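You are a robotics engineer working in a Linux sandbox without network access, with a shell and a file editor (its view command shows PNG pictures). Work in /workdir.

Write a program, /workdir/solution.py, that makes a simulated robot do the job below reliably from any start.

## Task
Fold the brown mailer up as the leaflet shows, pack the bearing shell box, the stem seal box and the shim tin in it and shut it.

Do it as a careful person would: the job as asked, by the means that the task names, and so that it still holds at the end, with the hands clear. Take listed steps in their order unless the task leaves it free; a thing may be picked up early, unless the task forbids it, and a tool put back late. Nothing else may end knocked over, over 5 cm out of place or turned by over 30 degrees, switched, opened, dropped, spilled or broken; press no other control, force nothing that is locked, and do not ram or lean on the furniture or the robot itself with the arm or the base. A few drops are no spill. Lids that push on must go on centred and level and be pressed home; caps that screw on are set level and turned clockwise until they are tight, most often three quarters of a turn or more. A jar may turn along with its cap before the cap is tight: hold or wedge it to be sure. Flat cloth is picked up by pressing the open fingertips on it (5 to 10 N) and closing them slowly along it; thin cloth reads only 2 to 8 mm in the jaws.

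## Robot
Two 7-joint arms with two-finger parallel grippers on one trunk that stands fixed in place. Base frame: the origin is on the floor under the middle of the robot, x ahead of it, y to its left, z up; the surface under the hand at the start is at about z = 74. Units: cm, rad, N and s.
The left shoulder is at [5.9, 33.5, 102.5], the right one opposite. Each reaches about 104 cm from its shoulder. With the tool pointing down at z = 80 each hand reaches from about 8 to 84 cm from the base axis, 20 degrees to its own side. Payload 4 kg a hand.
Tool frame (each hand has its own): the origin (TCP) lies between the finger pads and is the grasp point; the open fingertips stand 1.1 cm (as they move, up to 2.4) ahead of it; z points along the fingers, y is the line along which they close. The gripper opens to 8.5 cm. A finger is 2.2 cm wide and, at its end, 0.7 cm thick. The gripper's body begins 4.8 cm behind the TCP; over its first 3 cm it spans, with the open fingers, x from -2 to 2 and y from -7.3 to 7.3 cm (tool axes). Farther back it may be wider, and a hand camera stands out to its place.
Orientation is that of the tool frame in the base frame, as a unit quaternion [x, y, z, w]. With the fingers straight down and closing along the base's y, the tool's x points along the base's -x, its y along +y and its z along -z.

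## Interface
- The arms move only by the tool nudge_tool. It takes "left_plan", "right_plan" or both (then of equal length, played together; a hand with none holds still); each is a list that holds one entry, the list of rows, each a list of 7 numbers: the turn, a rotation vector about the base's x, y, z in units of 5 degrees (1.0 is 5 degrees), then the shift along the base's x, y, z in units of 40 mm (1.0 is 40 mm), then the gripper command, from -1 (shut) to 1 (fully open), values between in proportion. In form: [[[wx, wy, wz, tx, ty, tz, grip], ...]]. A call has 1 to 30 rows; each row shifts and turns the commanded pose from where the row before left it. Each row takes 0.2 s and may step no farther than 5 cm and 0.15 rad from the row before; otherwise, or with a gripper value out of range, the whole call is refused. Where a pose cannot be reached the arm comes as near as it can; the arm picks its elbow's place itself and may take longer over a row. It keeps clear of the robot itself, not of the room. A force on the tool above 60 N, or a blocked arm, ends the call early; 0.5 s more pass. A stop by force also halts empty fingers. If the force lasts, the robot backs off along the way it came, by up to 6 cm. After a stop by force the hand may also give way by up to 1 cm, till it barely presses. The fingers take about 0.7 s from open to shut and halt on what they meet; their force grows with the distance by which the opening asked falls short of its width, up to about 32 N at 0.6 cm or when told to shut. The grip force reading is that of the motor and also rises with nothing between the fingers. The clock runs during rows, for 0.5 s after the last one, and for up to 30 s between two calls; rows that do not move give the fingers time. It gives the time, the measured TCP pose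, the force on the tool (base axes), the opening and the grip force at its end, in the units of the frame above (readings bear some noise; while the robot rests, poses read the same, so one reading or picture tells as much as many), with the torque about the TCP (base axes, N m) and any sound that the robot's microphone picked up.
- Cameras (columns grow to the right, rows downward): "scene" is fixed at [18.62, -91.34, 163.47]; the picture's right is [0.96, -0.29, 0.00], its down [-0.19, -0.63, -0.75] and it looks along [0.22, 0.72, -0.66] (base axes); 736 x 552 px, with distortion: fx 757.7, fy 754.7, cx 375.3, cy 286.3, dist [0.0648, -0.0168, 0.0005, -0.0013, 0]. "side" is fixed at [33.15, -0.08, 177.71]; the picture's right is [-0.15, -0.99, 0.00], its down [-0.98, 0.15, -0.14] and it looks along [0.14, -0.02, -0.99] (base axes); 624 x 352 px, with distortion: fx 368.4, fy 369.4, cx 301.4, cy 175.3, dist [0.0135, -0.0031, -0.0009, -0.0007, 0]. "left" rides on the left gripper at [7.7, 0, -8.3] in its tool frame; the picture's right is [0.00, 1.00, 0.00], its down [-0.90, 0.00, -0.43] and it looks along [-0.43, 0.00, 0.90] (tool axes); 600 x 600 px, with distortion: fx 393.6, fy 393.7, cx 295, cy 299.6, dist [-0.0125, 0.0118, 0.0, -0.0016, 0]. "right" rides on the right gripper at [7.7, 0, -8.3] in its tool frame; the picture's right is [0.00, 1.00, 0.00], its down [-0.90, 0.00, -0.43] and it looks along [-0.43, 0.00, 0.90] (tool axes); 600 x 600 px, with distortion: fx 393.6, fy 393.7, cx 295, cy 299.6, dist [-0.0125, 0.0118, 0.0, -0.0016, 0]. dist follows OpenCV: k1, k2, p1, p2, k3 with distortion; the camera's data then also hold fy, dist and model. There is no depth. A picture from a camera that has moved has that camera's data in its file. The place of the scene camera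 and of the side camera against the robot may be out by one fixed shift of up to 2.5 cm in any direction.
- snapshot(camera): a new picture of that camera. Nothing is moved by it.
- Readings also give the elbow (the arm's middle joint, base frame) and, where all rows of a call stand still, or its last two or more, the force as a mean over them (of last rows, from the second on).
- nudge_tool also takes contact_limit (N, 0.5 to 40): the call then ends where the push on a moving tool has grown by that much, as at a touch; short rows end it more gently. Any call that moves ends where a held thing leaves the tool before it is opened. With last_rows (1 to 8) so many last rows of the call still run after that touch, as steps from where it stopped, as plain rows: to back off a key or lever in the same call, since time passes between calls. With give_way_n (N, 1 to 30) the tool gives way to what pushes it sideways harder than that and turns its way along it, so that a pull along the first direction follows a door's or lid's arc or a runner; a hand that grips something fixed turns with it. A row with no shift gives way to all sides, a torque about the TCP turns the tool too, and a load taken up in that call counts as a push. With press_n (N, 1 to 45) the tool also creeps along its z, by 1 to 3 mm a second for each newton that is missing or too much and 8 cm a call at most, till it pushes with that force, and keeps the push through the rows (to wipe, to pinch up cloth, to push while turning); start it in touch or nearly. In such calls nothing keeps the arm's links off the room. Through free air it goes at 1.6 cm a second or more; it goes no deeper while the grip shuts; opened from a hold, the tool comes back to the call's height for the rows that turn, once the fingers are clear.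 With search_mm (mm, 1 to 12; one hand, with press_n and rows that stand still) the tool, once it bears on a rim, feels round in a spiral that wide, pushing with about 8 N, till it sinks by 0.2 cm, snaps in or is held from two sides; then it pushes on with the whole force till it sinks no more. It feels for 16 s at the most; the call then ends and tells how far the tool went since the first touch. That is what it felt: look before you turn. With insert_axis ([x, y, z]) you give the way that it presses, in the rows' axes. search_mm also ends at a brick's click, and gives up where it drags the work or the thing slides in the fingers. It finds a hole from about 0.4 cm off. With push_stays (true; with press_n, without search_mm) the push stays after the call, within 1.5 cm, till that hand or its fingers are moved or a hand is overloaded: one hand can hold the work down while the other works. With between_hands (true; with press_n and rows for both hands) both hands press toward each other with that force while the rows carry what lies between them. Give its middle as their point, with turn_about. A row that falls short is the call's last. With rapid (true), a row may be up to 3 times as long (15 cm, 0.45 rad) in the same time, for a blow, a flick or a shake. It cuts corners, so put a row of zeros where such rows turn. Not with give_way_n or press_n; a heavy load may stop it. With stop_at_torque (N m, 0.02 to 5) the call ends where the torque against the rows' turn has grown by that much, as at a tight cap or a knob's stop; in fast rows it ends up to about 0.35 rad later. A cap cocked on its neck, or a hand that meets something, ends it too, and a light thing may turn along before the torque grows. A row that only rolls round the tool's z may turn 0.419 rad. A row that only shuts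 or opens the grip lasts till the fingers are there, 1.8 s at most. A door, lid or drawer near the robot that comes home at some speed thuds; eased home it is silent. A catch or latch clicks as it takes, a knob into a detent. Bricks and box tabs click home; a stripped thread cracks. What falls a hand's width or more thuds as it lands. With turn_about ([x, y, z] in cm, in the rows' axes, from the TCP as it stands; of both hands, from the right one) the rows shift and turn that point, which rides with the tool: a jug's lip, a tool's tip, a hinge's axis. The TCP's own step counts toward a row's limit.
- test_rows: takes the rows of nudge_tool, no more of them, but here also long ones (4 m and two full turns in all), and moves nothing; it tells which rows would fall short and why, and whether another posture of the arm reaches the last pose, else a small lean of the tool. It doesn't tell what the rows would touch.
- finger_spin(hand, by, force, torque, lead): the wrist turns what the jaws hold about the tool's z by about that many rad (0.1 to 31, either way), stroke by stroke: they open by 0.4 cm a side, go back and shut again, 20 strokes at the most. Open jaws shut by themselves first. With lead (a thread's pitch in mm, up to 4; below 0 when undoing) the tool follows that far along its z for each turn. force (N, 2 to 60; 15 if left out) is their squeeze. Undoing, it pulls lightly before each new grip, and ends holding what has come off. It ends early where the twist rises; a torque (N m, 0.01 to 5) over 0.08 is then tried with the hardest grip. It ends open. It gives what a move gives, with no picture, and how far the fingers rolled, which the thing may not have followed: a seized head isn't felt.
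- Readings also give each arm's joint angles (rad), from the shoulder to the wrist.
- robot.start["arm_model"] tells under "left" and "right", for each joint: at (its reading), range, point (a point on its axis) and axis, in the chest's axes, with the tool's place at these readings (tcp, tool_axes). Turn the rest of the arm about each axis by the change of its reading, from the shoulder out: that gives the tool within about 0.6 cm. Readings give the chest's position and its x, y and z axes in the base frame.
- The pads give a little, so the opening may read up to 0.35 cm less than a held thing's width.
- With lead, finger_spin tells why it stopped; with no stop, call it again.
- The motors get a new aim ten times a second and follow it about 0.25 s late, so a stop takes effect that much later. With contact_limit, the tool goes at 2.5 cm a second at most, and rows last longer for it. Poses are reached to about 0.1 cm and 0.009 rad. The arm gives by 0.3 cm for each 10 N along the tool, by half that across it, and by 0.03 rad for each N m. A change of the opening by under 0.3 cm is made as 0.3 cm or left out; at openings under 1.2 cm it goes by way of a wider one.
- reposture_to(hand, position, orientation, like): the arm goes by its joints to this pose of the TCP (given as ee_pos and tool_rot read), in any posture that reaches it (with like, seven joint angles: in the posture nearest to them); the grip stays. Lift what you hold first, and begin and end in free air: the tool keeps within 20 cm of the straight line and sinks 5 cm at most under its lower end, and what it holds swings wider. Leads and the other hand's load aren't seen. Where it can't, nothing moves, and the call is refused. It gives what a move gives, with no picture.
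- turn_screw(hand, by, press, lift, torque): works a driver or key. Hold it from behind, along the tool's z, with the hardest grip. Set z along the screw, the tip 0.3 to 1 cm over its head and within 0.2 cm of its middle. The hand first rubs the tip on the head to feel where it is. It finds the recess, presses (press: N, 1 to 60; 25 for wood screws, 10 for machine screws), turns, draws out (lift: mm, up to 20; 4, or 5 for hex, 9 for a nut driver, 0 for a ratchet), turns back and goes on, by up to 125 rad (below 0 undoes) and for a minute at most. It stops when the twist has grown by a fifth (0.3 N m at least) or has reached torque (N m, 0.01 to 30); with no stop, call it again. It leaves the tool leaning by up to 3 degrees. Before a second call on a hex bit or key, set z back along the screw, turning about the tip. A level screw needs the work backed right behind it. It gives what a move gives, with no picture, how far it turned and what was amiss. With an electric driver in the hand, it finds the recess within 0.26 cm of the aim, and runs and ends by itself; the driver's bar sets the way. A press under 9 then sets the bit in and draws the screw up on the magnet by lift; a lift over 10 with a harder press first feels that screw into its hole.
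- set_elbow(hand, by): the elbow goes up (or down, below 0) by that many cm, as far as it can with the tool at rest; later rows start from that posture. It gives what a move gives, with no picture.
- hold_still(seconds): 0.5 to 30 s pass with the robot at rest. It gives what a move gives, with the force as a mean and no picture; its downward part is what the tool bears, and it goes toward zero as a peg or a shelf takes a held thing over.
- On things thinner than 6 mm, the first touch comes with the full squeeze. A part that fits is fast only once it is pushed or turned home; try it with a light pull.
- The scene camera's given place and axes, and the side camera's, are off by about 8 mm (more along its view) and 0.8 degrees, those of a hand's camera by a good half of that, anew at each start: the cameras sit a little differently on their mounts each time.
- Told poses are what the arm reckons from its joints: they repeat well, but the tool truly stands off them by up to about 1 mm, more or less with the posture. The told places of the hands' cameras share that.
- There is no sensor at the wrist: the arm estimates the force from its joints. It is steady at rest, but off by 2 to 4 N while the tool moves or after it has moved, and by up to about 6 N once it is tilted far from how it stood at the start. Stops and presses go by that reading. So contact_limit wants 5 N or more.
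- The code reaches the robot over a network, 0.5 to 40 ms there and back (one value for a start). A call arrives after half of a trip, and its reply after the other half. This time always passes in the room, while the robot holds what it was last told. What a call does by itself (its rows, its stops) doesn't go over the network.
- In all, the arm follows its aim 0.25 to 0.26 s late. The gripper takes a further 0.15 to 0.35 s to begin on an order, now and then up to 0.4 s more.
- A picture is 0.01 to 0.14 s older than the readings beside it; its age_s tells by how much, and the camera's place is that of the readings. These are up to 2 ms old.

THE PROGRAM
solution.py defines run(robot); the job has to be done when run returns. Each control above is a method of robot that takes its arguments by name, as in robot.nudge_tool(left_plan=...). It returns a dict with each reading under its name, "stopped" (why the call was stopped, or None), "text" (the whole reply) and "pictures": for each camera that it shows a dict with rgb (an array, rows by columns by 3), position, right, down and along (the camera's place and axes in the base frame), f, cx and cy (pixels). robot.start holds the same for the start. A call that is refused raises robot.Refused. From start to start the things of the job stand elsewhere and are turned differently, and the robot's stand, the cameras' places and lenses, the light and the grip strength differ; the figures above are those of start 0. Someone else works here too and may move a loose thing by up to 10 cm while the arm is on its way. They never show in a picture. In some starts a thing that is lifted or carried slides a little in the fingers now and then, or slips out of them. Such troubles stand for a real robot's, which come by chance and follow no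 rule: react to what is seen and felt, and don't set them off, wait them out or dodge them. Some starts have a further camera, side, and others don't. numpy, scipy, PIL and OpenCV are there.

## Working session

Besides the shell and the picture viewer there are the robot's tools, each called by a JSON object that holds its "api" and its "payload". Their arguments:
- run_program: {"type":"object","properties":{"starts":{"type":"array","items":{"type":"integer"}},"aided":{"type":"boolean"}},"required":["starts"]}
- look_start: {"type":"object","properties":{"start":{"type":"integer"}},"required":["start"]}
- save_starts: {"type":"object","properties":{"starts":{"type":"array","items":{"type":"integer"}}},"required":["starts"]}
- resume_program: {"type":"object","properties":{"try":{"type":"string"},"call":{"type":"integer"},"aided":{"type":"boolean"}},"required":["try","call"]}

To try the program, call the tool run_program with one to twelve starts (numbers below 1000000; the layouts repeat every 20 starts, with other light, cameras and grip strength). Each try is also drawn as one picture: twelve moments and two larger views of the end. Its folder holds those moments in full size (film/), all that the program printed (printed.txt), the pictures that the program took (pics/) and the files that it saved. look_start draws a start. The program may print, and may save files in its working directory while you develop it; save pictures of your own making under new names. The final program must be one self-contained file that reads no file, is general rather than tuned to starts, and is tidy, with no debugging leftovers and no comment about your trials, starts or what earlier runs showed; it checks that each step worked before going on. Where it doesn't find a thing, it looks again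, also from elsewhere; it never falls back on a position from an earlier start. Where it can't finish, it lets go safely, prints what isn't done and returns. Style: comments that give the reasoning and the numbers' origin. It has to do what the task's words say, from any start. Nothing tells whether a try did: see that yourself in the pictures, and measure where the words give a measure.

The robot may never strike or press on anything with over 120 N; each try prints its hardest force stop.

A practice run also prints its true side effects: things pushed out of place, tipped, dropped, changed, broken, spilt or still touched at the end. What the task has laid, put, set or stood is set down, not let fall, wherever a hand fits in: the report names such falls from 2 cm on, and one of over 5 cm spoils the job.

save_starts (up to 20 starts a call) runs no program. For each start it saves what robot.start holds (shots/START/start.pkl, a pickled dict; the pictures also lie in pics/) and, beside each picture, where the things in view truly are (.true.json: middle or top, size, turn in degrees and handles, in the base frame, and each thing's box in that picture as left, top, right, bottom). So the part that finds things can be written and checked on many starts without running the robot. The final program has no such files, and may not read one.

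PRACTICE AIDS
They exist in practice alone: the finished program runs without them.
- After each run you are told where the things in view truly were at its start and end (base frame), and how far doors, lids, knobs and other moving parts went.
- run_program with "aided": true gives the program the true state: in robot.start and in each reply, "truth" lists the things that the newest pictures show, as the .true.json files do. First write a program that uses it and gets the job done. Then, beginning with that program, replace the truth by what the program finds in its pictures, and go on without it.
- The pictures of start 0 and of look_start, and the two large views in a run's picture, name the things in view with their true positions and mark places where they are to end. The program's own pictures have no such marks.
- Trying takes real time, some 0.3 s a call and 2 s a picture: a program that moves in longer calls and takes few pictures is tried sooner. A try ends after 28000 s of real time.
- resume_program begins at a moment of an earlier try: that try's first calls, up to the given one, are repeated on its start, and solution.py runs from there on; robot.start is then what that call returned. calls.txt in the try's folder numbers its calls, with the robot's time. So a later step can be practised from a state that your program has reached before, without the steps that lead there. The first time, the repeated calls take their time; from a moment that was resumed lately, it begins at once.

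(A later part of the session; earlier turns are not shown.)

{"api": "run_program", "payload": {"starts": [180,182,185,188,189,193], "aided": true}}

```text
start 180: the program ran to its end; ended at 719 s after 390 calls; force stops 0; side effects: shim tin was dropped, not set down; shim tin was let fall 9 cm into its place; picture: runs/089_start180/film.png
truly, at the start (base frame, cm): brown mailer middle [40.8, 1.9, 74.1], turned -105.0 degrees; bearing shell box middle [54.3, -35.5, 74.8], turned 176.0 degrees; brown mailer inside top [41.2, 1.8, 74.3], turned -105.0 degrees; stem seal box middle [51.6, 41.5, 74.8], turned 164.0 degrees; shim tin middle [65.1, -21.5, 74.8], turned -136.0 degrees; brown mailer right back ear middle [46.7, -12.8, 74.1], turned to 0.0 degrees (shut 90.0, open 0.0); brown mailer right inner wall middle [35.4, -18.7, 74.1], turned to 0.0 degrees (shut 90.0, open 0.0); brown mailer right lid wing middle [56.3, -14.3, 74.1], turned to 0.0 degrees (shut 90.0, open 0.0); brown mailer right wall top middle [36.4, -15.1, 74.1], turned to 0.0 degrees (shut 90.0, open 0.0); brown mailer left inner wall middle [46.1, 22.6, 74.1], turned to 0.0 degrees (shut 90.0, open 0.0); brown mailer left wall top middle [45.2, 18.9, 74.1], turned to 0.0 degrees (shut 90.0, open 0.0); brown mailer left outer wall middle [44.2, 15.3, 74.1], turned to 0.0 degrees (shut 90.0, open 0.0); brown mailer right outer wall middle [37.3, -11.4, 74.1], turned to 0.0 degrees (shut 90.0, open 0.0); brown mailer left back ear middle [53.2, 11.9, 74.1], turned to 0.0 degrees (shut 90.0, open 0.0); brown mailer left front ear middle [34.8, 16.6, 74.1], turned to -0.0 degrees (shut 90.0, open 0.0); brown mailer left lid wing middle [62.2, 8.5, 74.1], turned to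 0.0 degrees (shut 90.0, open 0.0)
truly, at the end (base frame, cm): brown mailer middle [40.6, -9.8, 74.1], turned -74.0 degrees; bearing shell box middle [54.3, -35.5, 74.8], turned 176.0 degrees; brown mailer inside top [41.0, -9.7, 74.3], turned -74.0 degrees; stem seal box middle [45.4, 14.7, 76.5], turned 42.0 degrees; shim tin middle [43.9, -14.7, 75.1], turned -105.0 degrees; brown mailer left lid wing middle [43.0, 3.2, 87.1], turned to 1.5 degrees (shut 90.0, open 0.0); brown mailer tuck flap middle [46.1, -8.2, 96.1], turned to 0.0 degrees (shut 90.0, open 0.0); brown mailer right lid wing middle [49.6, -19.5, 87.1], turned to 1.0 degrees (shut 90.0, open 0.0); brown mailer left wall top middle [37.8, -0.2, 81.1], turned to 90.1 degrees (shut 90.0, open 0.0); brown mailer right wall top middle [43.4, -19.4, 81.1], turned to 90.0 degrees (shut 90.0, open 0.0); brown mailer lid middle [46.4, -8.1, 87.0], turned to 1.5 degrees (shut 90.0, open 0.0); brown mailer left outer wall middle [37.8, 0.1, 77.6], turned to 89.6 degrees (shut 90.0, open 0.0); brown mailer right front ear middle [40.1, -20.4, 77.5], turned to 89.5 degrees (shut 90.0, open 0.0); brown mailer left inner wall middle [38.0, -0.5, 77.7], turned to 89.3 degrees (shut 90.0, open 0.0); brown mailer left back ear middle [41.1, 0.8, 77.5], turned to 89.5 degrees (shut 90.0, open 0.0); brown mailer left front ear middle [34.6, -1.1, 77.5], turned to 89.5 degrees (shut 90.0, open 0.0)
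truly, parts that move: brown mailer right back ear turns from 90 (shut) to 0 (open) degrees: 0 at the start, -19.1 to 145.7 on the way, 89.5 at the end; brown mailer right inner wall turns from 90 (shut) to 0 (open) degrees: 0 at the start, 0 to 105.3 on the way, 89.4 at the end; brown mailer right lid wing turns from 90 (shut) to 0 (open) degrees: 0 at the start, 0 to 1.3 on the way, 1 at the end; brown mailer right wall top turns from 90 (shut) to 0 (open) degrees: 0 at the start, 0 to 99.2 on the way, 90 at the end; brown mailer left inner wall turns from 90 (shut) to 0 (open) degrees: 0 at the start, 0 to 109.2 on the way, 89.3 at the end; brown mailer left wall top turns from 90 (shut) to 0 (open) degrees: 0 at the start, 0 to 90.5 on the way, 90.1 at the end; brown mailer left outer wall turns from 90 (shut) to 0 (open) degrees: 0 at the start, 0 to 90.4 on the way, 89.6 at the end; brown mailer right outer wall turns from 90 (shut) to 0 (open) degrees: 0 at the start, 0 to 90.4 on the way, 89.6 at the end
END t=719 [40.6 -9.8  0.1] 16 t0 B=90 F=89 Lid=2 lbe=90 lfe=90 li=89 lo=90 lt=90 lw=2 rfe=90 rt=90 | L [1 1 0] R [ 0  0 -1]

start 182: the program ran to its end; ended at 695 s after 404 calls; force stops 0; side effects: seal box was dropped, not set down; stem seal box was let fall 7 cm into its place; picture: runs/089_start182/film.png
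truly, at the start (base frame, cm): brown mailer middle [49.2, -10.5, 74.1], turned -81.0 degrees; bearing shell box middle [50.4, -41.5, 74.8], turned 157.0 degrees; brown mailer inside top [49.6, -10.4, 74.3], turned -81.0 degrees; stem seal box middle [68.1, 28.2, 74.8], turned -54.0 degrees; shim tin middle [65.2, -44.8, 74.8], turned -134.0 degrees; brown mailer right front ear middle [41.7, -24.5, 74.1], turned to -0.0 degrees (shut 90.0, open 0.0); brown mailer right wall top middle [51.8, -27.9, 74.1], turned to 0.0 degrees (shut 90.0, open 0.0); brown mailer right inner wall middle [52.3, -31.5, 74.1], turned to 0.0 degrees (shut 90.0, open 0.0); brown mailer right outer wall middle [51.2, -24.1, 74.1], turned to 0.0 degrees (shut 90.0, open 0.0); brown mailer left wall top middle [46.5, 6.9, 74.1], turned to 0.0 degrees (shut 90.0, open 0.0); brown mailer left outer wall middle [47.1, 3.2, 74.1], turned to 0.0 degrees (shut 90.0, open 0.0); brown mailer left inner wall middle [46.0, 10.6, 74.1], turned to 0.0 degrees (shut 90.0, open 0.0); brown mailer left front ear middle [37.9, 0.7, 74.1], turned to -0.0 degrees (shut 90.0, open 0.0); brown mailer left back ear middle [56.6, 3.6, 74.1], turned to 0.0 degrees (shut 90.0, open 0.0); brown mailer right back ear middle [60.4, -21.7, 74.1], turned to 0.0 degrees (shut 90.0, open 0.0); brown mailer front wall middle [39.7, -11.9, 74.1], turned to 0.0 degrees (shut 90.0, open 0.0)
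truly, at the end (base frame, cm): brown mailer middle [44.9, 5.3, 74.1], turned -89.0 degrees; bearing shell box middle [44.5, -18.3, 76.3], turned -178.0 degrees; brown mailer inside top [45.3, 5.3, 74.3], turned -89.0 degrees; stem seal box middle [46.0, 11.7, 76.8], turned -179.0 degrees; shim tin middle [48.2, -0.2, 75.1], turned 118.0 degrees; brown mailer left lid wing middle [51.0, 17.2, 87.1], turned to 0.1 degrees (shut 90.0, open 0.0); brown mailer right lid wing middle [51.4, -6.4, 87.1], turned to 0.6 degrees (shut 90.0, open 0.0); brown mailer left wall top middle [44.8, 15.3, 81.1], turned to 84.5 degrees (shut 90.0, open 0.0); brown mailer right wall top middle [45.1, -4.7, 81.0], turned to 92.1 degrees (shut 90.0, open 0.0); brown mailer tuck flap middle [51.3, 5.4, 96.1], turned to -0.0 degrees (shut 90.0, open 0.0); brown mailer right front ear middle [41.7, -4.7, 77.5], turned to 89.5 degrees (shut 90.0, open 0.0); brown mailer left front ear middle [41.4, 15.3, 77.5], turned to 89.5 degrees (shut 90.0, open 0.0); brown mailer right outer wall middle [45.1, -5.0, 77.6], turned to 89.6 degrees (shut 90.0, open 0.0); brown mailer left outer wall middle [44.8, 15.7, 77.6], turned to 89.6 degrees (shut 90.0, open 0.0); brown mailer left inner wall middle [44.8, 15.0, 77.7], turned to 94.9 degrees (shut 90.0, open 0.0); brown mailer right inner wall middle [45.1, -4.3, 77.6], turned to 87.3 degrees (shut 90.0, open 0.0)
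truly, parts that move: brown mailer right front ear turns from 90 (shut) to 0 (open) degrees: -0 at the start, -11.5 to 151.4 on the way, 89.5 at the end; brown mailer right wall top turns from 90 (shut) to 0 (open) degrees: 0 at the start, 0 to 99.9 on the way, 92.1 at the end; brown mailer right inner wall turns from 90 (shut) to 0 (open) degrees: 0 at the start, 0 to 109.3 on the way, 87.3 at the end; brown mailer right outer wall turns from 90 (shut) to 0 (open) degrees: 0 at the start, 0 to 90.4 on the way, 89.6 at the end; brown mailer left wall top turns from 90 (shut) to 0 (open) degrees: 0 at the start, 0 to 87.1 on the way, 84.5 at the end; brown mailer left outer wall turns from 90 (shut) to 0 (open) degrees: 0 at the start, 0 to 90.4 on the way, 89.6 at the end; brown mailer left inner wall turns from 90 (shut) to 0 (open) degrees: 0 at the start, 0 to 110.7 on the way, 94.9 at the end; brown mailer left front ear turns from 90 (shut) to 0 (open) degrees: -0 at the start, -11.5 to 149.8 on the way, 89.5 at the end
END t=695 [44.9  5.3  0.1] 1 t0 F=89 lfe=90 li=95 lo=90 lt=84 rfe=90 ri=87 ro=90 rt=92 | L [ 1  0 -1] R [ 1 -3  1]

start 185: the program ran to its end; ended at 746 s after 379 calls; force stops 0; side effects: seal box was dropped, not set down; stem seal box was let fall 9 cm into its place; picture: runs/089_start185/film.png
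truly, at the start (base frame, cm): brown mailer middle [55.2, -2.6, 74.1], turned -99.0 degrees; bearing shell box middle [61.4, -41.8, 74.8], turned -100.0 degrees; brown mailer inside top [55.6, -2.6, 74.3], turned -99.0 degrees; stem seal box middle [66.6, 36.7, 74.8], turned -152.0 degrees; shim tin middle [64.7, -53.0, 74.8], turned 44.0 degrees; brown mailer left outer wall middle [57.3, 11.1, 74.1], turned to 0.0 degrees (shut 90.0, open 0.0); brown mailer left front ear middle [47.8, 11.4, 74.1], turned to -0.0 degrees (shut 90.0, open 0.0); brown mailer left wall top middle [57.9, 14.8, 74.1], turned to 0.0 degrees (shut 90.0, open 0.0); brown mailer left inner wall middle [58.4, 18.5, 74.1], turned to 0.0 degrees (shut 90.0, open 0.0); brown mailer right inner wall middle [52.0, -23.7, 74.1], turned to 0.0 degrees (shut 90.0, open 0.0); brown mailer left back ear middle [66.5, 8.6, 74.1], turned to 0.0 degrees (shut 90.0, open 0.0); brown mailer right wall top middle [52.6, -20.0, 74.1], turned to 0.0 degrees (shut 90.0, open 0.0); brown mailer front wall middle [45.8, -1.1, 74.1], turned to 0.0 degrees (shut 90.0, open 0.0); brown mailer right outer wall middle [53.2, -16.2, 74.1], turned to 0.0 degrees (shut 90.0, open 0.0); brown mailer back wall middle [64.7, -4.0, 74.1], turned to -0.0 degrees (shut 90.0, open 0.0); brown mailer right front ear middle [43.9, -13.8, 74.1], turned to -0.0 degrees (shut 90.0, open 0.0)
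truly, at the end (base frame, cm): brown mailer middle [49.4, -2.7, 74.1], turned -90.0 degrees; bearing shell box middle [49.2, -2.7, 75.1], turned 0.0 degrees; brown mailer inside top [49.8, -2.7, 74.3], turned -90.0 degrees; stem seal box middle [50.6, 3.1, 75.1], turned 177.0 degrees; shim tin middle [52.1, -8.5, 75.1], turned 78.0 degrees; brown mailer right wall top middle [49.3, -12.7, 81.1], turned to 90.1 degrees (shut 90.0, open 0.0); brown mailer left wall top middle [49.4, 7.3, 81.1], turned to 88.9 degrees (shut 90.0, open 0.0); brown mailer right front ear middle [45.9, -12.7, 77.5], turned to 89.5 degrees (shut 90.0, open 0.0); brown mailer left front ear middle [46.0, 7.4, 77.5], turned to 89.5 degrees (shut 90.0, open 0.0); brown mailer right lid wing middle [49.4, -11.9, 78.4], turned to 90.4 degrees (shut 90.0, open 0.0); brown mailer left lid wing middle [49.4, 6.5, 78.4], turned to 91.6 degrees (shut 90.0, open 0.0); brown mailer right outer wall middle [49.3, -13.0, 77.6], turned to 89.6 degrees (shut 90.0, open 0.0); brown mailer left outer wall middle [49.4, 7.7, 77.6], turned to 89.6 degrees (shut 90.0, open 0.0); brown mailer right inner wall middle [49.3, -12.3, 77.7], turned to 89.3 degrees (shut 90.0, open 0.0); brown mailer left inner wall middle [49.4, 7.0, 77.7], turned to 90.5 degrees (shut 90.0, open 0.0); brown mailer right back ear middle [52.7, -12.7, 77.4], turned to 89.6 degrees (shut 90.0, open 0.0)
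truly, parts that move: brown mailer left outer wall turns from 90 (shut) to 0 (open) degrees: 0 at the start, 0 to 90.4 on the way, 89.6 at the end; brown mailer left front ear turns from 90 (shut) to 0 (open) degrees: -0 at the start, -11.9 to 147.6 on the way, 89.5 at the end; brown mailer left wall top turns from 90 (shut) to 0 (open) degrees: 0 at the start, 0 to 98 on the way, 88.9 at the end; brown mailer left inner wall turns from 90 (shut) to 0 (open) degrees: 0 at the start, 0 to 109.6 on the way, 90.5 at the end; brown mailer right inner wall turns from 90 (shut) to 0 (open) degrees: 0 at the start, 0 to 109.3 on the way, 89.3 at the end; brown mailer left back ear turns from 90 (shut) to 0 (open) degrees: 0 at the start, -17.8 to 145.8 on the way, 89.6 at the end; brown mailer right wall top turns from 90 (shut) to 0 (open) degrees: 0 at the start, 0 to 99.9 on the way, 90.1 at the end; brown mailer front wall turns from 90 (shut) to 0 (open) degrees: 0 at the start, 0 to 140.7 on the way, 89.2 at the end
END t=746 [49.4 -2.7  0.1] 0 t0 B=91 F=89 lfe=90 li=90 lo=90 lt=89 lw=92 rbe=90 rfe=90 ri=89 ro=90 rt=90 rw=90 | L [-1 -1  0] R [ 2  2 -1]

start 188: the program ran to its end; ended at 771 s after 392 calls; force stops 0; side effects: none; picture: runs/089_start188/film.png
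truly, at the start (base frame, cm): brown mailer middle [49.3, 3.4, 74.1], turned -88.0 degrees; bearing shell box middle [43.7, -29.4, 74.8], turned -174.0 degrees; brown mailer inside top [49.7, 3.4, 74.3], turned -88.0 degrees; stem seal box middle [58.2, 35.8, 74.8], turned 175.0 degrees; shim tin middle [72.9, -16.8, 74.8], turned -79.0 degrees; brown mailer left inner wall middle [48.6, 24.7, 74.1], turned to 0.0 degrees (shut 90.0, open 0.0); brown mailer left wall top middle [48.7, 20.9, 74.1], turned to 0.0 degrees (shut 90.0, open 0.0); brown mailer left outer wall middle [48.8, 17.2, 74.1], turned to -0.0 degrees (shut 90.0, open 0.0); brown mailer right front ear middle [40.2, -9.7, 74.2], turned to -0.0 degrees (shut 90.0, open 0.0); brown mailer right wall top middle [49.8, -14.2, 74.2], turned to 0.0 degrees (shut 90.0, open 0.0); brown mailer right inner wall middle [50.0, -17.9, 74.2], turned to 0.0 degrees (shut 90.0, open 0.0); brown mailer right outer wall middle [49.7, -10.4, 74.1], turned to -0.0 degrees (shut 90.0, open 0.0); brown mailer left front ear middle [39.4, 15.8, 74.1], turned to -0.0 degrees (shut 90.0, open 0.0); brown mailer left back ear middle [58.3, 16.4, 74.1], turned to 0.0 degrees (shut 90.0, open 0.0); brown mailer right back ear middle [59.2, -9.1, 74.1], turned to 0.0 degrees (shut 90.0, open 0.0); brown mailer front wall middle [39.7, 3.1, 74.2], turned to 0.0 degrees (shut 90.0, open 0.0)
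truly, at the end (base frame, cm): brown mailer middle [45.1, 2.1, 74.1], turned -90.0 degrees; brown mailer inside top [45.5, 2.1, 74.3], turned -90.0 degrees; stem seal box middle [47.2, 7.6, 75.1], turned 0.0 degrees; shim tin middle [47.4, -3.3, 75.1], turned -78.0 degrees; brown mailer right wall top middle [45.1, -7.9, 81.1], turned to 88.3 degrees (shut 90.0, open 0.0); brown mailer left wall top middle [45.0, 12.1, 81.1], turned to 89.1 degrees (shut 90.0, open 0.0); brown mailer right front ear middle [41.7, -8.0, 77.5], turned to 89.5 degrees (shut 90.0, open 0.0); brown mailer left front ear middle [41.6, 12.1, 77.5], turned to 89.5 degrees (shut 90.0, open 0.0); brown mailer right lid wing middle [45.2, -7.0, 78.4], turned to 92.0 degrees (shut 90.0, open 0.0); brown mailer left lid wing middle [45.0, 11.2, 78.4], turned to 91.4 degrees (shut 90.0, open 0.0); brown mailer right outer wall middle [45.1, -8.3, 77.6], turned to 89.6 degrees (shut 90.0, open 0.0); brown mailer left outer wall middle [45.0, 12.4, 77.6], turned to 89.6 degrees (shut 90.0, open 0.0); brown mailer right inner wall middle [45.1, -7.6, 77.7], turned to 91.1 degrees (shut 90.0, open 0.0); brown mailer left inner wall middle [45.0, 11.7, 77.7], turned to 90.3 degrees (shut 90.0, open 0.0); brown mailer left back ear middle [48.3, 12.1, 77.4], turned to 89.6 degrees (shut 90.0, open 0.0); brown mailer right back ear middle [48.5, -7.9, 77.4], turned to 89.6 degrees (shut 90.0, open 0.0)
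truly, parts that move: brown mailer left inner wall turns from 90 (shut) to 0 (open) degrees: 0 at the start, 0 to 109.8 on the way, 90.3 at the end; brown mailer left wall top turns from 90 (shut) to 0 (open) degrees: 0 at the start, 0 to 93.9 on the way, 89.1 at the end; brown mailer left outer wall turns from 90 (shut) to 0 (open) degrees: -0 at the start, -0 to 90.4 on the way, 89.6 at the end; brown mailer right front ear turns from 90 (shut) to 0 (open) degrees: -0 at the start, -8.7 to 153.4 on the way, 89.5 at the end; brown mailer right wall top turns from 90 (shut) to 0 (open) degrees: 0 at the start, 0 to 98.6 on the way, 88.3 at the end; brown mailer right inner wall turns from 90 (shut) to 0 (open) degrees: 0 at the start, 0 to 110.7 on the way, 91.1 at the end; brown mailer right outer wall turns from 90 (shut) to 0 (open) degrees: -0 at the start, -0 to 90.4 on the way, 89.6 at the end; brown mailer left front ear turns from 90 (shut) to 0 (open) degrees: -0 at the start, -8.7 to 147.1 on the way, 89.5 at the end
END t=771 [45.1  2.1  0.1] 0 t0 B=91 F=89 lbe=90 lfe=90 li=90 lo=90 lt=89 lw=91 rbe=90 rfe=90 ri=91 ro=90 rt=88 rw=92 | L [-2  0 -1] R [ 0  1 -1]

start 189: the program ran to its end; ended at 812 s after 412 calls; force stops 0; side effects: shim tin was dropped, not set down; shim tin was let fall 9 cm into its place; picture: runs/089_start189/film.png
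truly, at the start (base frame, cm): brown mailer middle [46.7, 0.3, 74.1], turned -75.0 degrees; bearing shell box middle [58.8, -29.0, 74.8], turned 77.0 degrees; brown mailer inside top [47.1, 0.4, 74.3], turned -75.0 degrees; stem seal box middle [71.8, 31.5, 74.8], turned 83.0 degrees; shim tin middle [65.6, -18.5, 74.8], turned 151.0 degrees; brown mailer right inner wall middle [52.3, -20.2, 74.1], turned to 0.0 degrees (shut 90.0, open 0.0); brown mailer right wall top middle [51.4, -16.6, 74.1], turned to 0.0 degrees (shut 90.0, open 0.0); brown mailer right outer wall middle [50.4, -13.0, 74.1], turned to 0.0 degrees (shut 90.0, open 0.0); brown mailer left back ear middle [52.5, 15.1, 74.1], turned to 0.0 degrees (shut 90.0, open 0.0); brown mailer right front ear middle [41.0, -14.5, 74.1], turned to -0.0 degrees (shut 90.0, open 0.0); brown mailer left wall top middle [42.1, 17.3, 74.1], turned to 0.0 degrees (shut 90.0, open 0.0); brown mailer left inner wall middle [41.2, 20.9, 74.1], turned to 0.0 degrees (shut 90.0, open 0.0); brown mailer left outer wall middle [43.1, 13.6, 74.1], turned to 0.0 degrees (shut 90.0, open 0.0); brown mailer left lid wing middle [62.1, 16.7, 74.1], turned to 0.0 degrees (shut 90.0, open 0.0); brown mailer right back ear middle [59.2, -9.5, 74.1], turned to 0.0 degrees (shut 90.0, open 0.0); brown mailer back wall middle [56.0, 2.9, 74.1], turned to -0.0 degrees (shut 90.0, open 0.0)
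truly, at the end (base frame, cm): brown mailer middle [45.2, 0.3, 74.1], turned -90.0 degrees; bearing shell box middle [44.5, 0.3, 75.1], turned -180.0 degrees; brown mailer inside top [45.6, 0.3, 74.3], turned -90.0 degrees; stem seal box middle [47.1, 5.7, 75.1], turned 1.0 degrees; shim tin middle [47.4, -5.5, 75.1], turned -155.0 degrees; brown mailer left wall top middle [45.2, 10.3, 81.0], turned to 90.7 degrees (shut 90.0, open 0.0); brown mailer right wall top middle [45.2, -9.8, 81.1], turned to 88.9 degrees (shut 90.0, open 0.0); brown mailer right front ear middle [41.8, -9.8, 77.5], turned to 89.5 degrees (shut 90.0, open 0.0); brown mailer left front ear middle [41.8, 10.3, 77.5], turned to 89.5 degrees (shut 90.0, open 0.0); brown mailer left lid wing middle [45.2, 9.4, 78.4], turned to 92.0 degrees (shut 90.0, open 0.0); brown mailer right lid wing middle [45.2, -8.9, 78.4], turned to 91.2 degrees (shut 90.0, open 0.0); brown mailer left outer wall middle [45.2, 10.6, 77.6], turned to 89.6 degrees (shut 90.0, open 0.0); brown mailer right outer wall middle [45.2, -10.1, 77.6], turned to 89.6 degrees (shut 90.0, open 0.0); brown mailer left inner wall middle [45.2, 9.9, 77.6], turned to 88.7 degrees (shut 90.0, open 0.0); brown mailer right inner wall middle [45.2, -9.4, 77.7], turned to 90.5 degrees (shut 90.0, open 0.0); brown mailer left back ear middle [48.5, 10.3, 77.4], turned to 89.6 degrees (shut 90.0, open 0.0)
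truly, parts that move: brown mailer right inner wall turns from 90 (shut) to 0 (open) degrees: 0 at the start, 0 to 109.7 on the way, 90.5 at the end; brown mailer right wall top turns from 90 (shut) to 0 (open) degrees: 0 at the start, 0 to 99.5 on the way, 88.9 at the end; brown mailer right outer wall turns from 90 (shut) to 0 (open) degrees: 0 at the start, 0 to 90.4 on the way, 89.6 at the end; brown mailer left back ear turns from 90 (shut) to 0 (open) degrees: 0 at the start, -35.5 to 150.6 on the way, 89.6 at the end; brown mailer right front ear turns from 90 (shut) to 0 (open) degrees: -0 at the start, -12.2 to 155.1 on the way, 89.5 at the end; brown mailer left wall top turns from 90 (shut) to 0 (open) degrees: 0 at the start, 0 to 99.8 on the way, 90.7 at the end; brown mailer left inner wall turns from 90 (shut) to 0 (open) degrees: 0 at the start, 0 to 109.3 on the way, 88.7 at the end; brown mailer left outer wall turns from 90 (shut) to 0 (open) degrees: 0 at the start, 0 to 90.4 on the way, 89.6 at the end
END t=812 [45.2  0.3  0.1] 0 t0 B=91 F=89 lbe=90 lfe=90 li=89 lo=90 lt=91 lw=92 rfe=90 ri=90 ro=90 rt=89 rw=91 | L [-1  0 -1] R [-1  0  0]

start 193: the program ran to its end; ended at 632 s after 366 calls; force stops 0; side effects: seal box on the floor; seal box was dropped, not set down; stem seal box was let fall 71 cm into its place; picture: runs/089_start193/film.png
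truly, at the start (base frame, cm): brown mailer middle [56.3, 6.7, 74.1], turned -99.0 degrees; bearing shell box middle [66.8, -29.2, 74.8], turned 166.0 degrees; brown mailer inside top [56.7, 6.7, 74.3], turned -99.0 degrees; stem seal box middle [72.5, 31.4, 74.8], turned -86.0 degrees; shim tin middle [56.4, -34.4, 74.8], turned -159.0 degrees; brown mailer left front ear middle [48.9, 20.8, 74.1], turned to -0.0 degrees (shut 90.0, open 0.0); brown mailer left outer wall middle [58.4, 20.4, 74.1], turned to 0.0 degrees (shut 90.0, open 0.0); brown mailer front wall middle [46.8, 8.2, 74.1], turned to 0.0 degrees (shut 90.0, open 0.0); brown mailer left wall top middle [59.0, 24.1, 74.1], turned to 0.0 degrees (shut 90.0, open 0.0); brown mailer left inner wall middle [59.5, 27.8, 74.1], turned to 0.0 degrees (shut 90.0, open 0.0); brown mailer left back ear middle [67.6, 17.9, 74.1], turned to 0.0 degrees (shut 90.0, open 0.0); brown mailer back wall middle [65.8, 5.3, 74.1], turned to -0.0 degrees (shut 90.0, open 0.0); brown mailer right front ear middle [45.0, -4.4, 74.1], turned to -0.0 degrees (shut 90.0, open 0.0); brown mailer right outer wall middle [54.2, -6.9, 74.1], turned to 0.0 degrees (shut 90.0, open 0.0); brown mailer left lid wing middle [76.9, 15.5, 74.1], turned to 0.0 degrees (shut 90.0, open 0.0); brown mailer right back ear middle [63.7, -7.3, 74.1], turned to 0.0 degrees (shut 90.0, open 0.0)
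truly, at the end (base frame, cm): brown mailer middle [43.5, -7.6, 74.1], turned -22.0 degrees; bearing shell box middle [66.8, -29.2, 74.8], turned 166.0 degrees; brown mailer inside top [43.7, -7.3, 74.3], turned -22.0 degrees; stem seal box middle [36.1, 28.5, 0.8], turned 177.0 degrees; shim tin middle [49.9, -7.0, 75.1], turned -146.0 degrees; brown mailer left lid wing middle [34.8, 2.2, 87.1], turned to -1.2 degrees (shut 90.0, open 0.0); brown mailer tuck flap middle [45.5, -2.6, 96.1], turned to 1.5 degrees (shut 90.0, open 0.0); brown mailer lid middle [45.7, -2.2, 87.0], turned to 1.5 degrees (shut 90.0, open 0.0); brown mailer left wall top middle [34.2, -3.9, 81.0], turned to 90.8 degrees (shut 90.0, open 0.0); brown mailer left back ear middle [35.5, -0.8, 77.4], turned to 89.6 degrees (shut 90.0, open 0.0); brown mailer front wall middle [41.2, -13.4, 77.6], turned to 89.4 degrees (shut 90.0, open 0.0); brown mailer left outer wall middle [33.9, -3.7, 77.6], turned to 89.6 degrees (shut 90.0, open 0.0); brown mailer left inner wall middle [34.6, -4.0, 77.6], turned to 88.6 degrees (shut 90.0, open 0.0); brown mailer back wall middle [45.8, -2.0, 77.6], turned to 90.7 degrees (shut 90.0, open 0.0); brown mailer right wall top middle [52.8, -11.4, 81.1], turned to 89.6 degrees (shut 90.0, open 0.0); brown mailer right lid wing middle [56.6, -6.7, 87.1], turned to 0.0 degrees (shut 90.0, open 0.0)
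truly, parts that move: brown mailer left front ear turns from 90 (shut) to 0 (open) degrees: -0 at the start, -9.6 to 153.6 on the way, 89.5 at the end; brown mailer left outer wall turns from 90 (shut) to 0 (open) degrees: 0 at the start, 0 to 90.4 on the way, 89.6 at the end; brown mailer front wall turns from 90 (shut) to 0 (open) degrees: 0 at the start, 0 to 139.6 on the way, 89.4 at the end; brown mailer left wall top turns from 90 (shut) to 0 (open) degrees: 0 at the start, 0 to 96.4 on the way, 90.8 at the end; brown mailer left inner wall turns from 90 (shut) to 0 (open) degrees: 0 at the start, 0 to 109.3 on the way, 88.6 at the end; brown mailer left back ear turns from 90 (shut) to 0 (open) degrees: 0 at the start, -18.2 to 145.5 on the way, 89.6 at the end; brown mailer back wall turns from 90 (shut) to 0 (open) degrees: -0 at the start, -0.1 to 150.7 on the way, 90.7 at the end; brown mailer right front ear turns from 90 (shut) to 0 (open) degrees: -0 at the start, -9.6 to 147.8 on the way, 89.5 at the end
END t=632 [43.5 -7.6  0.1] 68 t0 B=91 F=89 Lid=2 T=2 lbe=90 li=89 lo=90 lt=91 rt=90 | L [0 2 4] R [ 1 -2  0]
```

```bash
cd /workdir/runs; for d in 089_*; do echo "## $d"; sed -n '/packing the shim/,$p' $d/log.txt | grep 'DROP\|^While\|_find_\|in box\|^END\|^Not\|Error' | cut -c1-110 | uniq | head -22; done
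```

```text
## 089_start180
DROP shim tin 4.3
While packing the shim tin: the right hand lost what it held.
   045_find_l yellow [45.8 -2.5  0. ] err[-0.   0.1  0. ] z0.3 t0
  in box shim tin [ 1.86 -5.63] 1.6304538316967434
DROP stem seal box 12.9
While packing the stem seal box: the left hand lost what it held.
   057_find_l blue [ 44.9  13.9 178.2] err[ 0.2 -1.5  0.2] z1.6 t90
   060_find_l blue [45.1 17.1 -2.6] err[ 0.4  1.7 -0.6] z1.6 t90
While packing the stem seal box: the stem seal box could not be taken.
   072_find_l blue [45.1 17.2 -1.9] err[0.4 1.8 0.1] z1.6 t90
While packing the stem seal box: the stem seal box could not be taken.
   084_find_l blue [45.  17.1 -5. ] err[ 0.3  1.7 -3. ] z1.6 t90
While packing the stem seal box: the stem seal box could not be taken.
   096_find_l blue [45.  17.2 -1.9] err[0.3 1.8 0.1] z1.6 t90
While packing the stem seal box: the stem seal box could not be taken.
Not done: packing the stem seal box; packing the bearing shell box; folding the tuck flap and the left wing; f
END t=719 [40.6 -9.8  0.1] 16 t0 B=90 F=89 Lid=2 lbe=90 lfe=90 li=89 lo=90 lt=90 lw=2 rfe=90 rt=90 | L [1 1 0]
## 089_start182
DROP shim tin 11.4
While packing the shim tin: the right hand lost what it held.
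   045_find_l yellow [ 45.4 -27.9   0. ] err[0.1 0.  0. ] z-0.0 t180
   048_find_l yellow [ 45.3 -27.8   0. ] err[0.  0.1 0. ] z-0.0 t180
  in box shim tin [ 3.1  -5.64] 0.3693683388025277
DROP stem seal box 7.5
While packing the stem seal box: the left hand lost what it held.
   065_find_l blue [46.6  2.4 95. ] err[  0.8   1.1 -85. ] z1.9 t90
  in box stem seal box [1.81 7.36] 95.36693645497594
DROP bearing shell box 12.9
While packing the bearing shell box: the right hand lost what it held.
   076_find_l red None 
   078_find_l red [ 45.2 -17.8  21.9] err[ 0.8  0.6 19.9] z1.4 t90
   081_find_l red [ 45.  -19.6   1.9] err[ 0.5 -1.3 -0.1] z1.4 t90
While packing the bearing shell box: the bearing shell box could not be taken.
   086_find_l red [ 46.1 -19.5   2.5] err[ 1.6 -1.2  0.5] z1.4 t90
While packing the bearing shell box: the bearing shell box could not be taken.
   098_find_l red [ 45.9 -19.6   0.6] err[ 1.4 -1.3 -1.4] z1.4 t90
While packing the bearing shell box: the bearing shell box could not be taken.
   110_find_l red [ 46.2 -19.5   2.5] err[ 1.8 -1.2  0.5] z1.4 t90
While packing the bearing shell box: the bearing shell box could not be taken.
Not done: packing the bearing shell box; folding the tuck flap and the left wing; folding the tuck flap and th
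## 089_start185
  in box shim tin [ 2.72 -5.71] 0.33442401583488607
DROP stem seal box 8.7
While packing the stem seal box: the left hand lost what it held.
   053_find_l blue [49.9  1.6 -0.7] err[ 0.2 -0.  -0.7] z0.2 t180
  in box stem seal box [1.24 5.5 ] 0.9349629669858224
DROP bearing shell box 11.7
While packing the bearing shell box: the right hand lost what it held.
   065_find_l red [ 47.8 -16.7   1.2] err[-0.   0.   0.2] z-0.1 t180
   068_find_l red [ 47.8 -16.8   1.2] err[ 0.  -0.1  0.2] z-0.1 t180
  in box bearing shell box [-0.15 -0.06] -0.4205050031284302
END t=746 [49.4 -2.7  0.1] 0 t0 B=91 F=89 lfe=90 li=90 lo=90 lt=89 lw=92 rbe=90 rfe=90 ri=89 ro=90 rt=90 rw=90
## 089_start188
  in box shim tin [ 2.41 -5.35] -0.12508739646603495
While packing the stem seal box: the left hand lost what it held.
   060_find_l blue [43.4 18.8  0. ] err[0.  0.1 0. ] z-0.1 t0
   063_find_l blue [43.4 18.8  0. ] err[0.  0.1 0. ] z-0.1 t0
  in box stem seal box [2.22 5.5 ] 0.3296089880417261
  in box bearing shell box [0.12 0.19] 0.45004769584924653
END t=771 [45.1  2.1  0.1] 0 t0 B=91 F=89 lbe=90 lfe=90 li=90 lo=90 lt=89 lw=91 rbe=90 rfe=90 ri=91 ro=90 rt=8
## 089_start189
DROP shim tin 8.1
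While packing the shim tin: the right hand lost what it held.
   045_find_l yellow [46.2 -5.3  0. ] err[0.1 0.  0. ] z0.3 t180
  in box shim tin [ 1.63 -5.74] 0.16682050798789247
DROP stem seal box 13.3
While packing the stem seal box: the left hand lost what it held.
   054_find_l blue [45.1 13.8 -0.8] err[ 0.1  0.1 -0.8] z-0.1 t0
   057_find_l blue [45.1 13.8 -0.6] err[ 0.1  0.1 -0.6] z-0.1 t0
  in box stem seal box [2.18 5.52] -0.837159338054086
DROP bearing shell box 2.0
While packing the bearing shell box: the right hand lost what it held.
   074_find_l red [ 37.1  -8.6 -38.7] err[0.  0.  0.3] z-0.1 t0
   077_find_l red [ 37.2  -8.7 -39.4] err[ 0.1 -0.1 -0.4] z-0.1 t0
  in box bearing shell box [-2.32  1.09] 166.96803433426373
END t=812 [45.2  0.3  0.1] 0 t0 B=91 F=89 lbe=90 lfe=90 li=89 lo=90 lt=91 lw=92 rfe=90 ri=90 ro=90 rt=89 rw=91
## 089_start193
DROP shim tin 11.8
While packing the shim tin: the right hand lost what it held.
   048_find_l yellow [ 48.2 -17.9   0. ] err[-0.1  0.   0. ] z-0.0 t180
   051_find_l yellow [ 48.3 -17.8   0. ] err[-0.1  0.1  0. ] z-0.0 t180
  in box shim tin [ 3.08 -5.51] 1.7654290298538413
While packing the stem seal box: something is in the way.
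   068_find_l blue [46.3 24.3 -1.9] err[0.  0.  0.1] z-0.1 t0
While packing the stem seal box: a pose was out of reach.
   075_find_l blue None 
   077_find_l blue None 
   079_find_l blue None 
While packing the stem seal box: the stem seal box is nowhere to be seen.
   083_find_l blue None 
   085_find_l blue None 
   087_find_l blue None 
While packing the stem seal box: the stem seal box is nowhere to be seen.
   091_find_l blue None 
   093_find_l blue None 
   095_find_l blue None 
While packing the stem seal box: the stem seal box is nowhere to be seen.
Not done: packing the stem seal box; packing the bearing shell box; folding the tuck flap and the left wing; f
END t=632 [43.5 -7.6  0.1] 68 t0 B=91 F=89 Lid=2 T=2 lbe=90 li=89 lo=90 lt=91 rt=90 | L [0 2 4] R [ 1 -2  0]
```

```bash
cd /workdir && ls && ls dev src && wc -l src/*.py && grep -n "packing the stem" runs/089_start193/log.txt | head
```

```text
__pycache__
dev
pics
runs
shots
solution.py
src
start0
dev:
a.png
again.py
b.png
b_sight_stub.py
c_job_v1.py
c_job_v2.py
c_job_v3.py
c_job_v4.py
c_job_v5.py
c_job_v6.py
c_job_v7.py
common.py
drop.py
dry.py
dry0.txt
dry1.txt
dry2.py
edge.py
final.sh
fuzz.py
grip.py
kin.py
lay.py
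lib0.py
lib1.py
log.sh
mk.sh
off.py
ortho.py
scenes0.png
scenes1.png
sh2.py
sheet.py
src_v8
src_v9
st.py
sum.sh
summ.py
t1.py
top.py
top2.py

src:
a_motion.py
b_sight.py
c_job.py
z_dev.py
  274 src/a_motion.py
  471 src/b_sight.py
  855 src/c_job.py
  118 src/z_dev.py
 1718 total
76:-- packing the stem seal box c275 #14
84:While packing the stem seal box: something is in the way.
94:While packing the stem seal box: a pose was out of reach.
103:While packing the stem seal box: the stem seal box is nowhere to be seen.
108:While packing the stem seal box: the stem seal box is nowhere to be seen.
113:While packing the stem seal box: the stem seal box is nowhere to be seen.
114:Not done: packing the stem seal box; packing the bearing shell box; folding the tuck flap and the left wing; folding the tuck flap and the right wing; shutting the lid.
```

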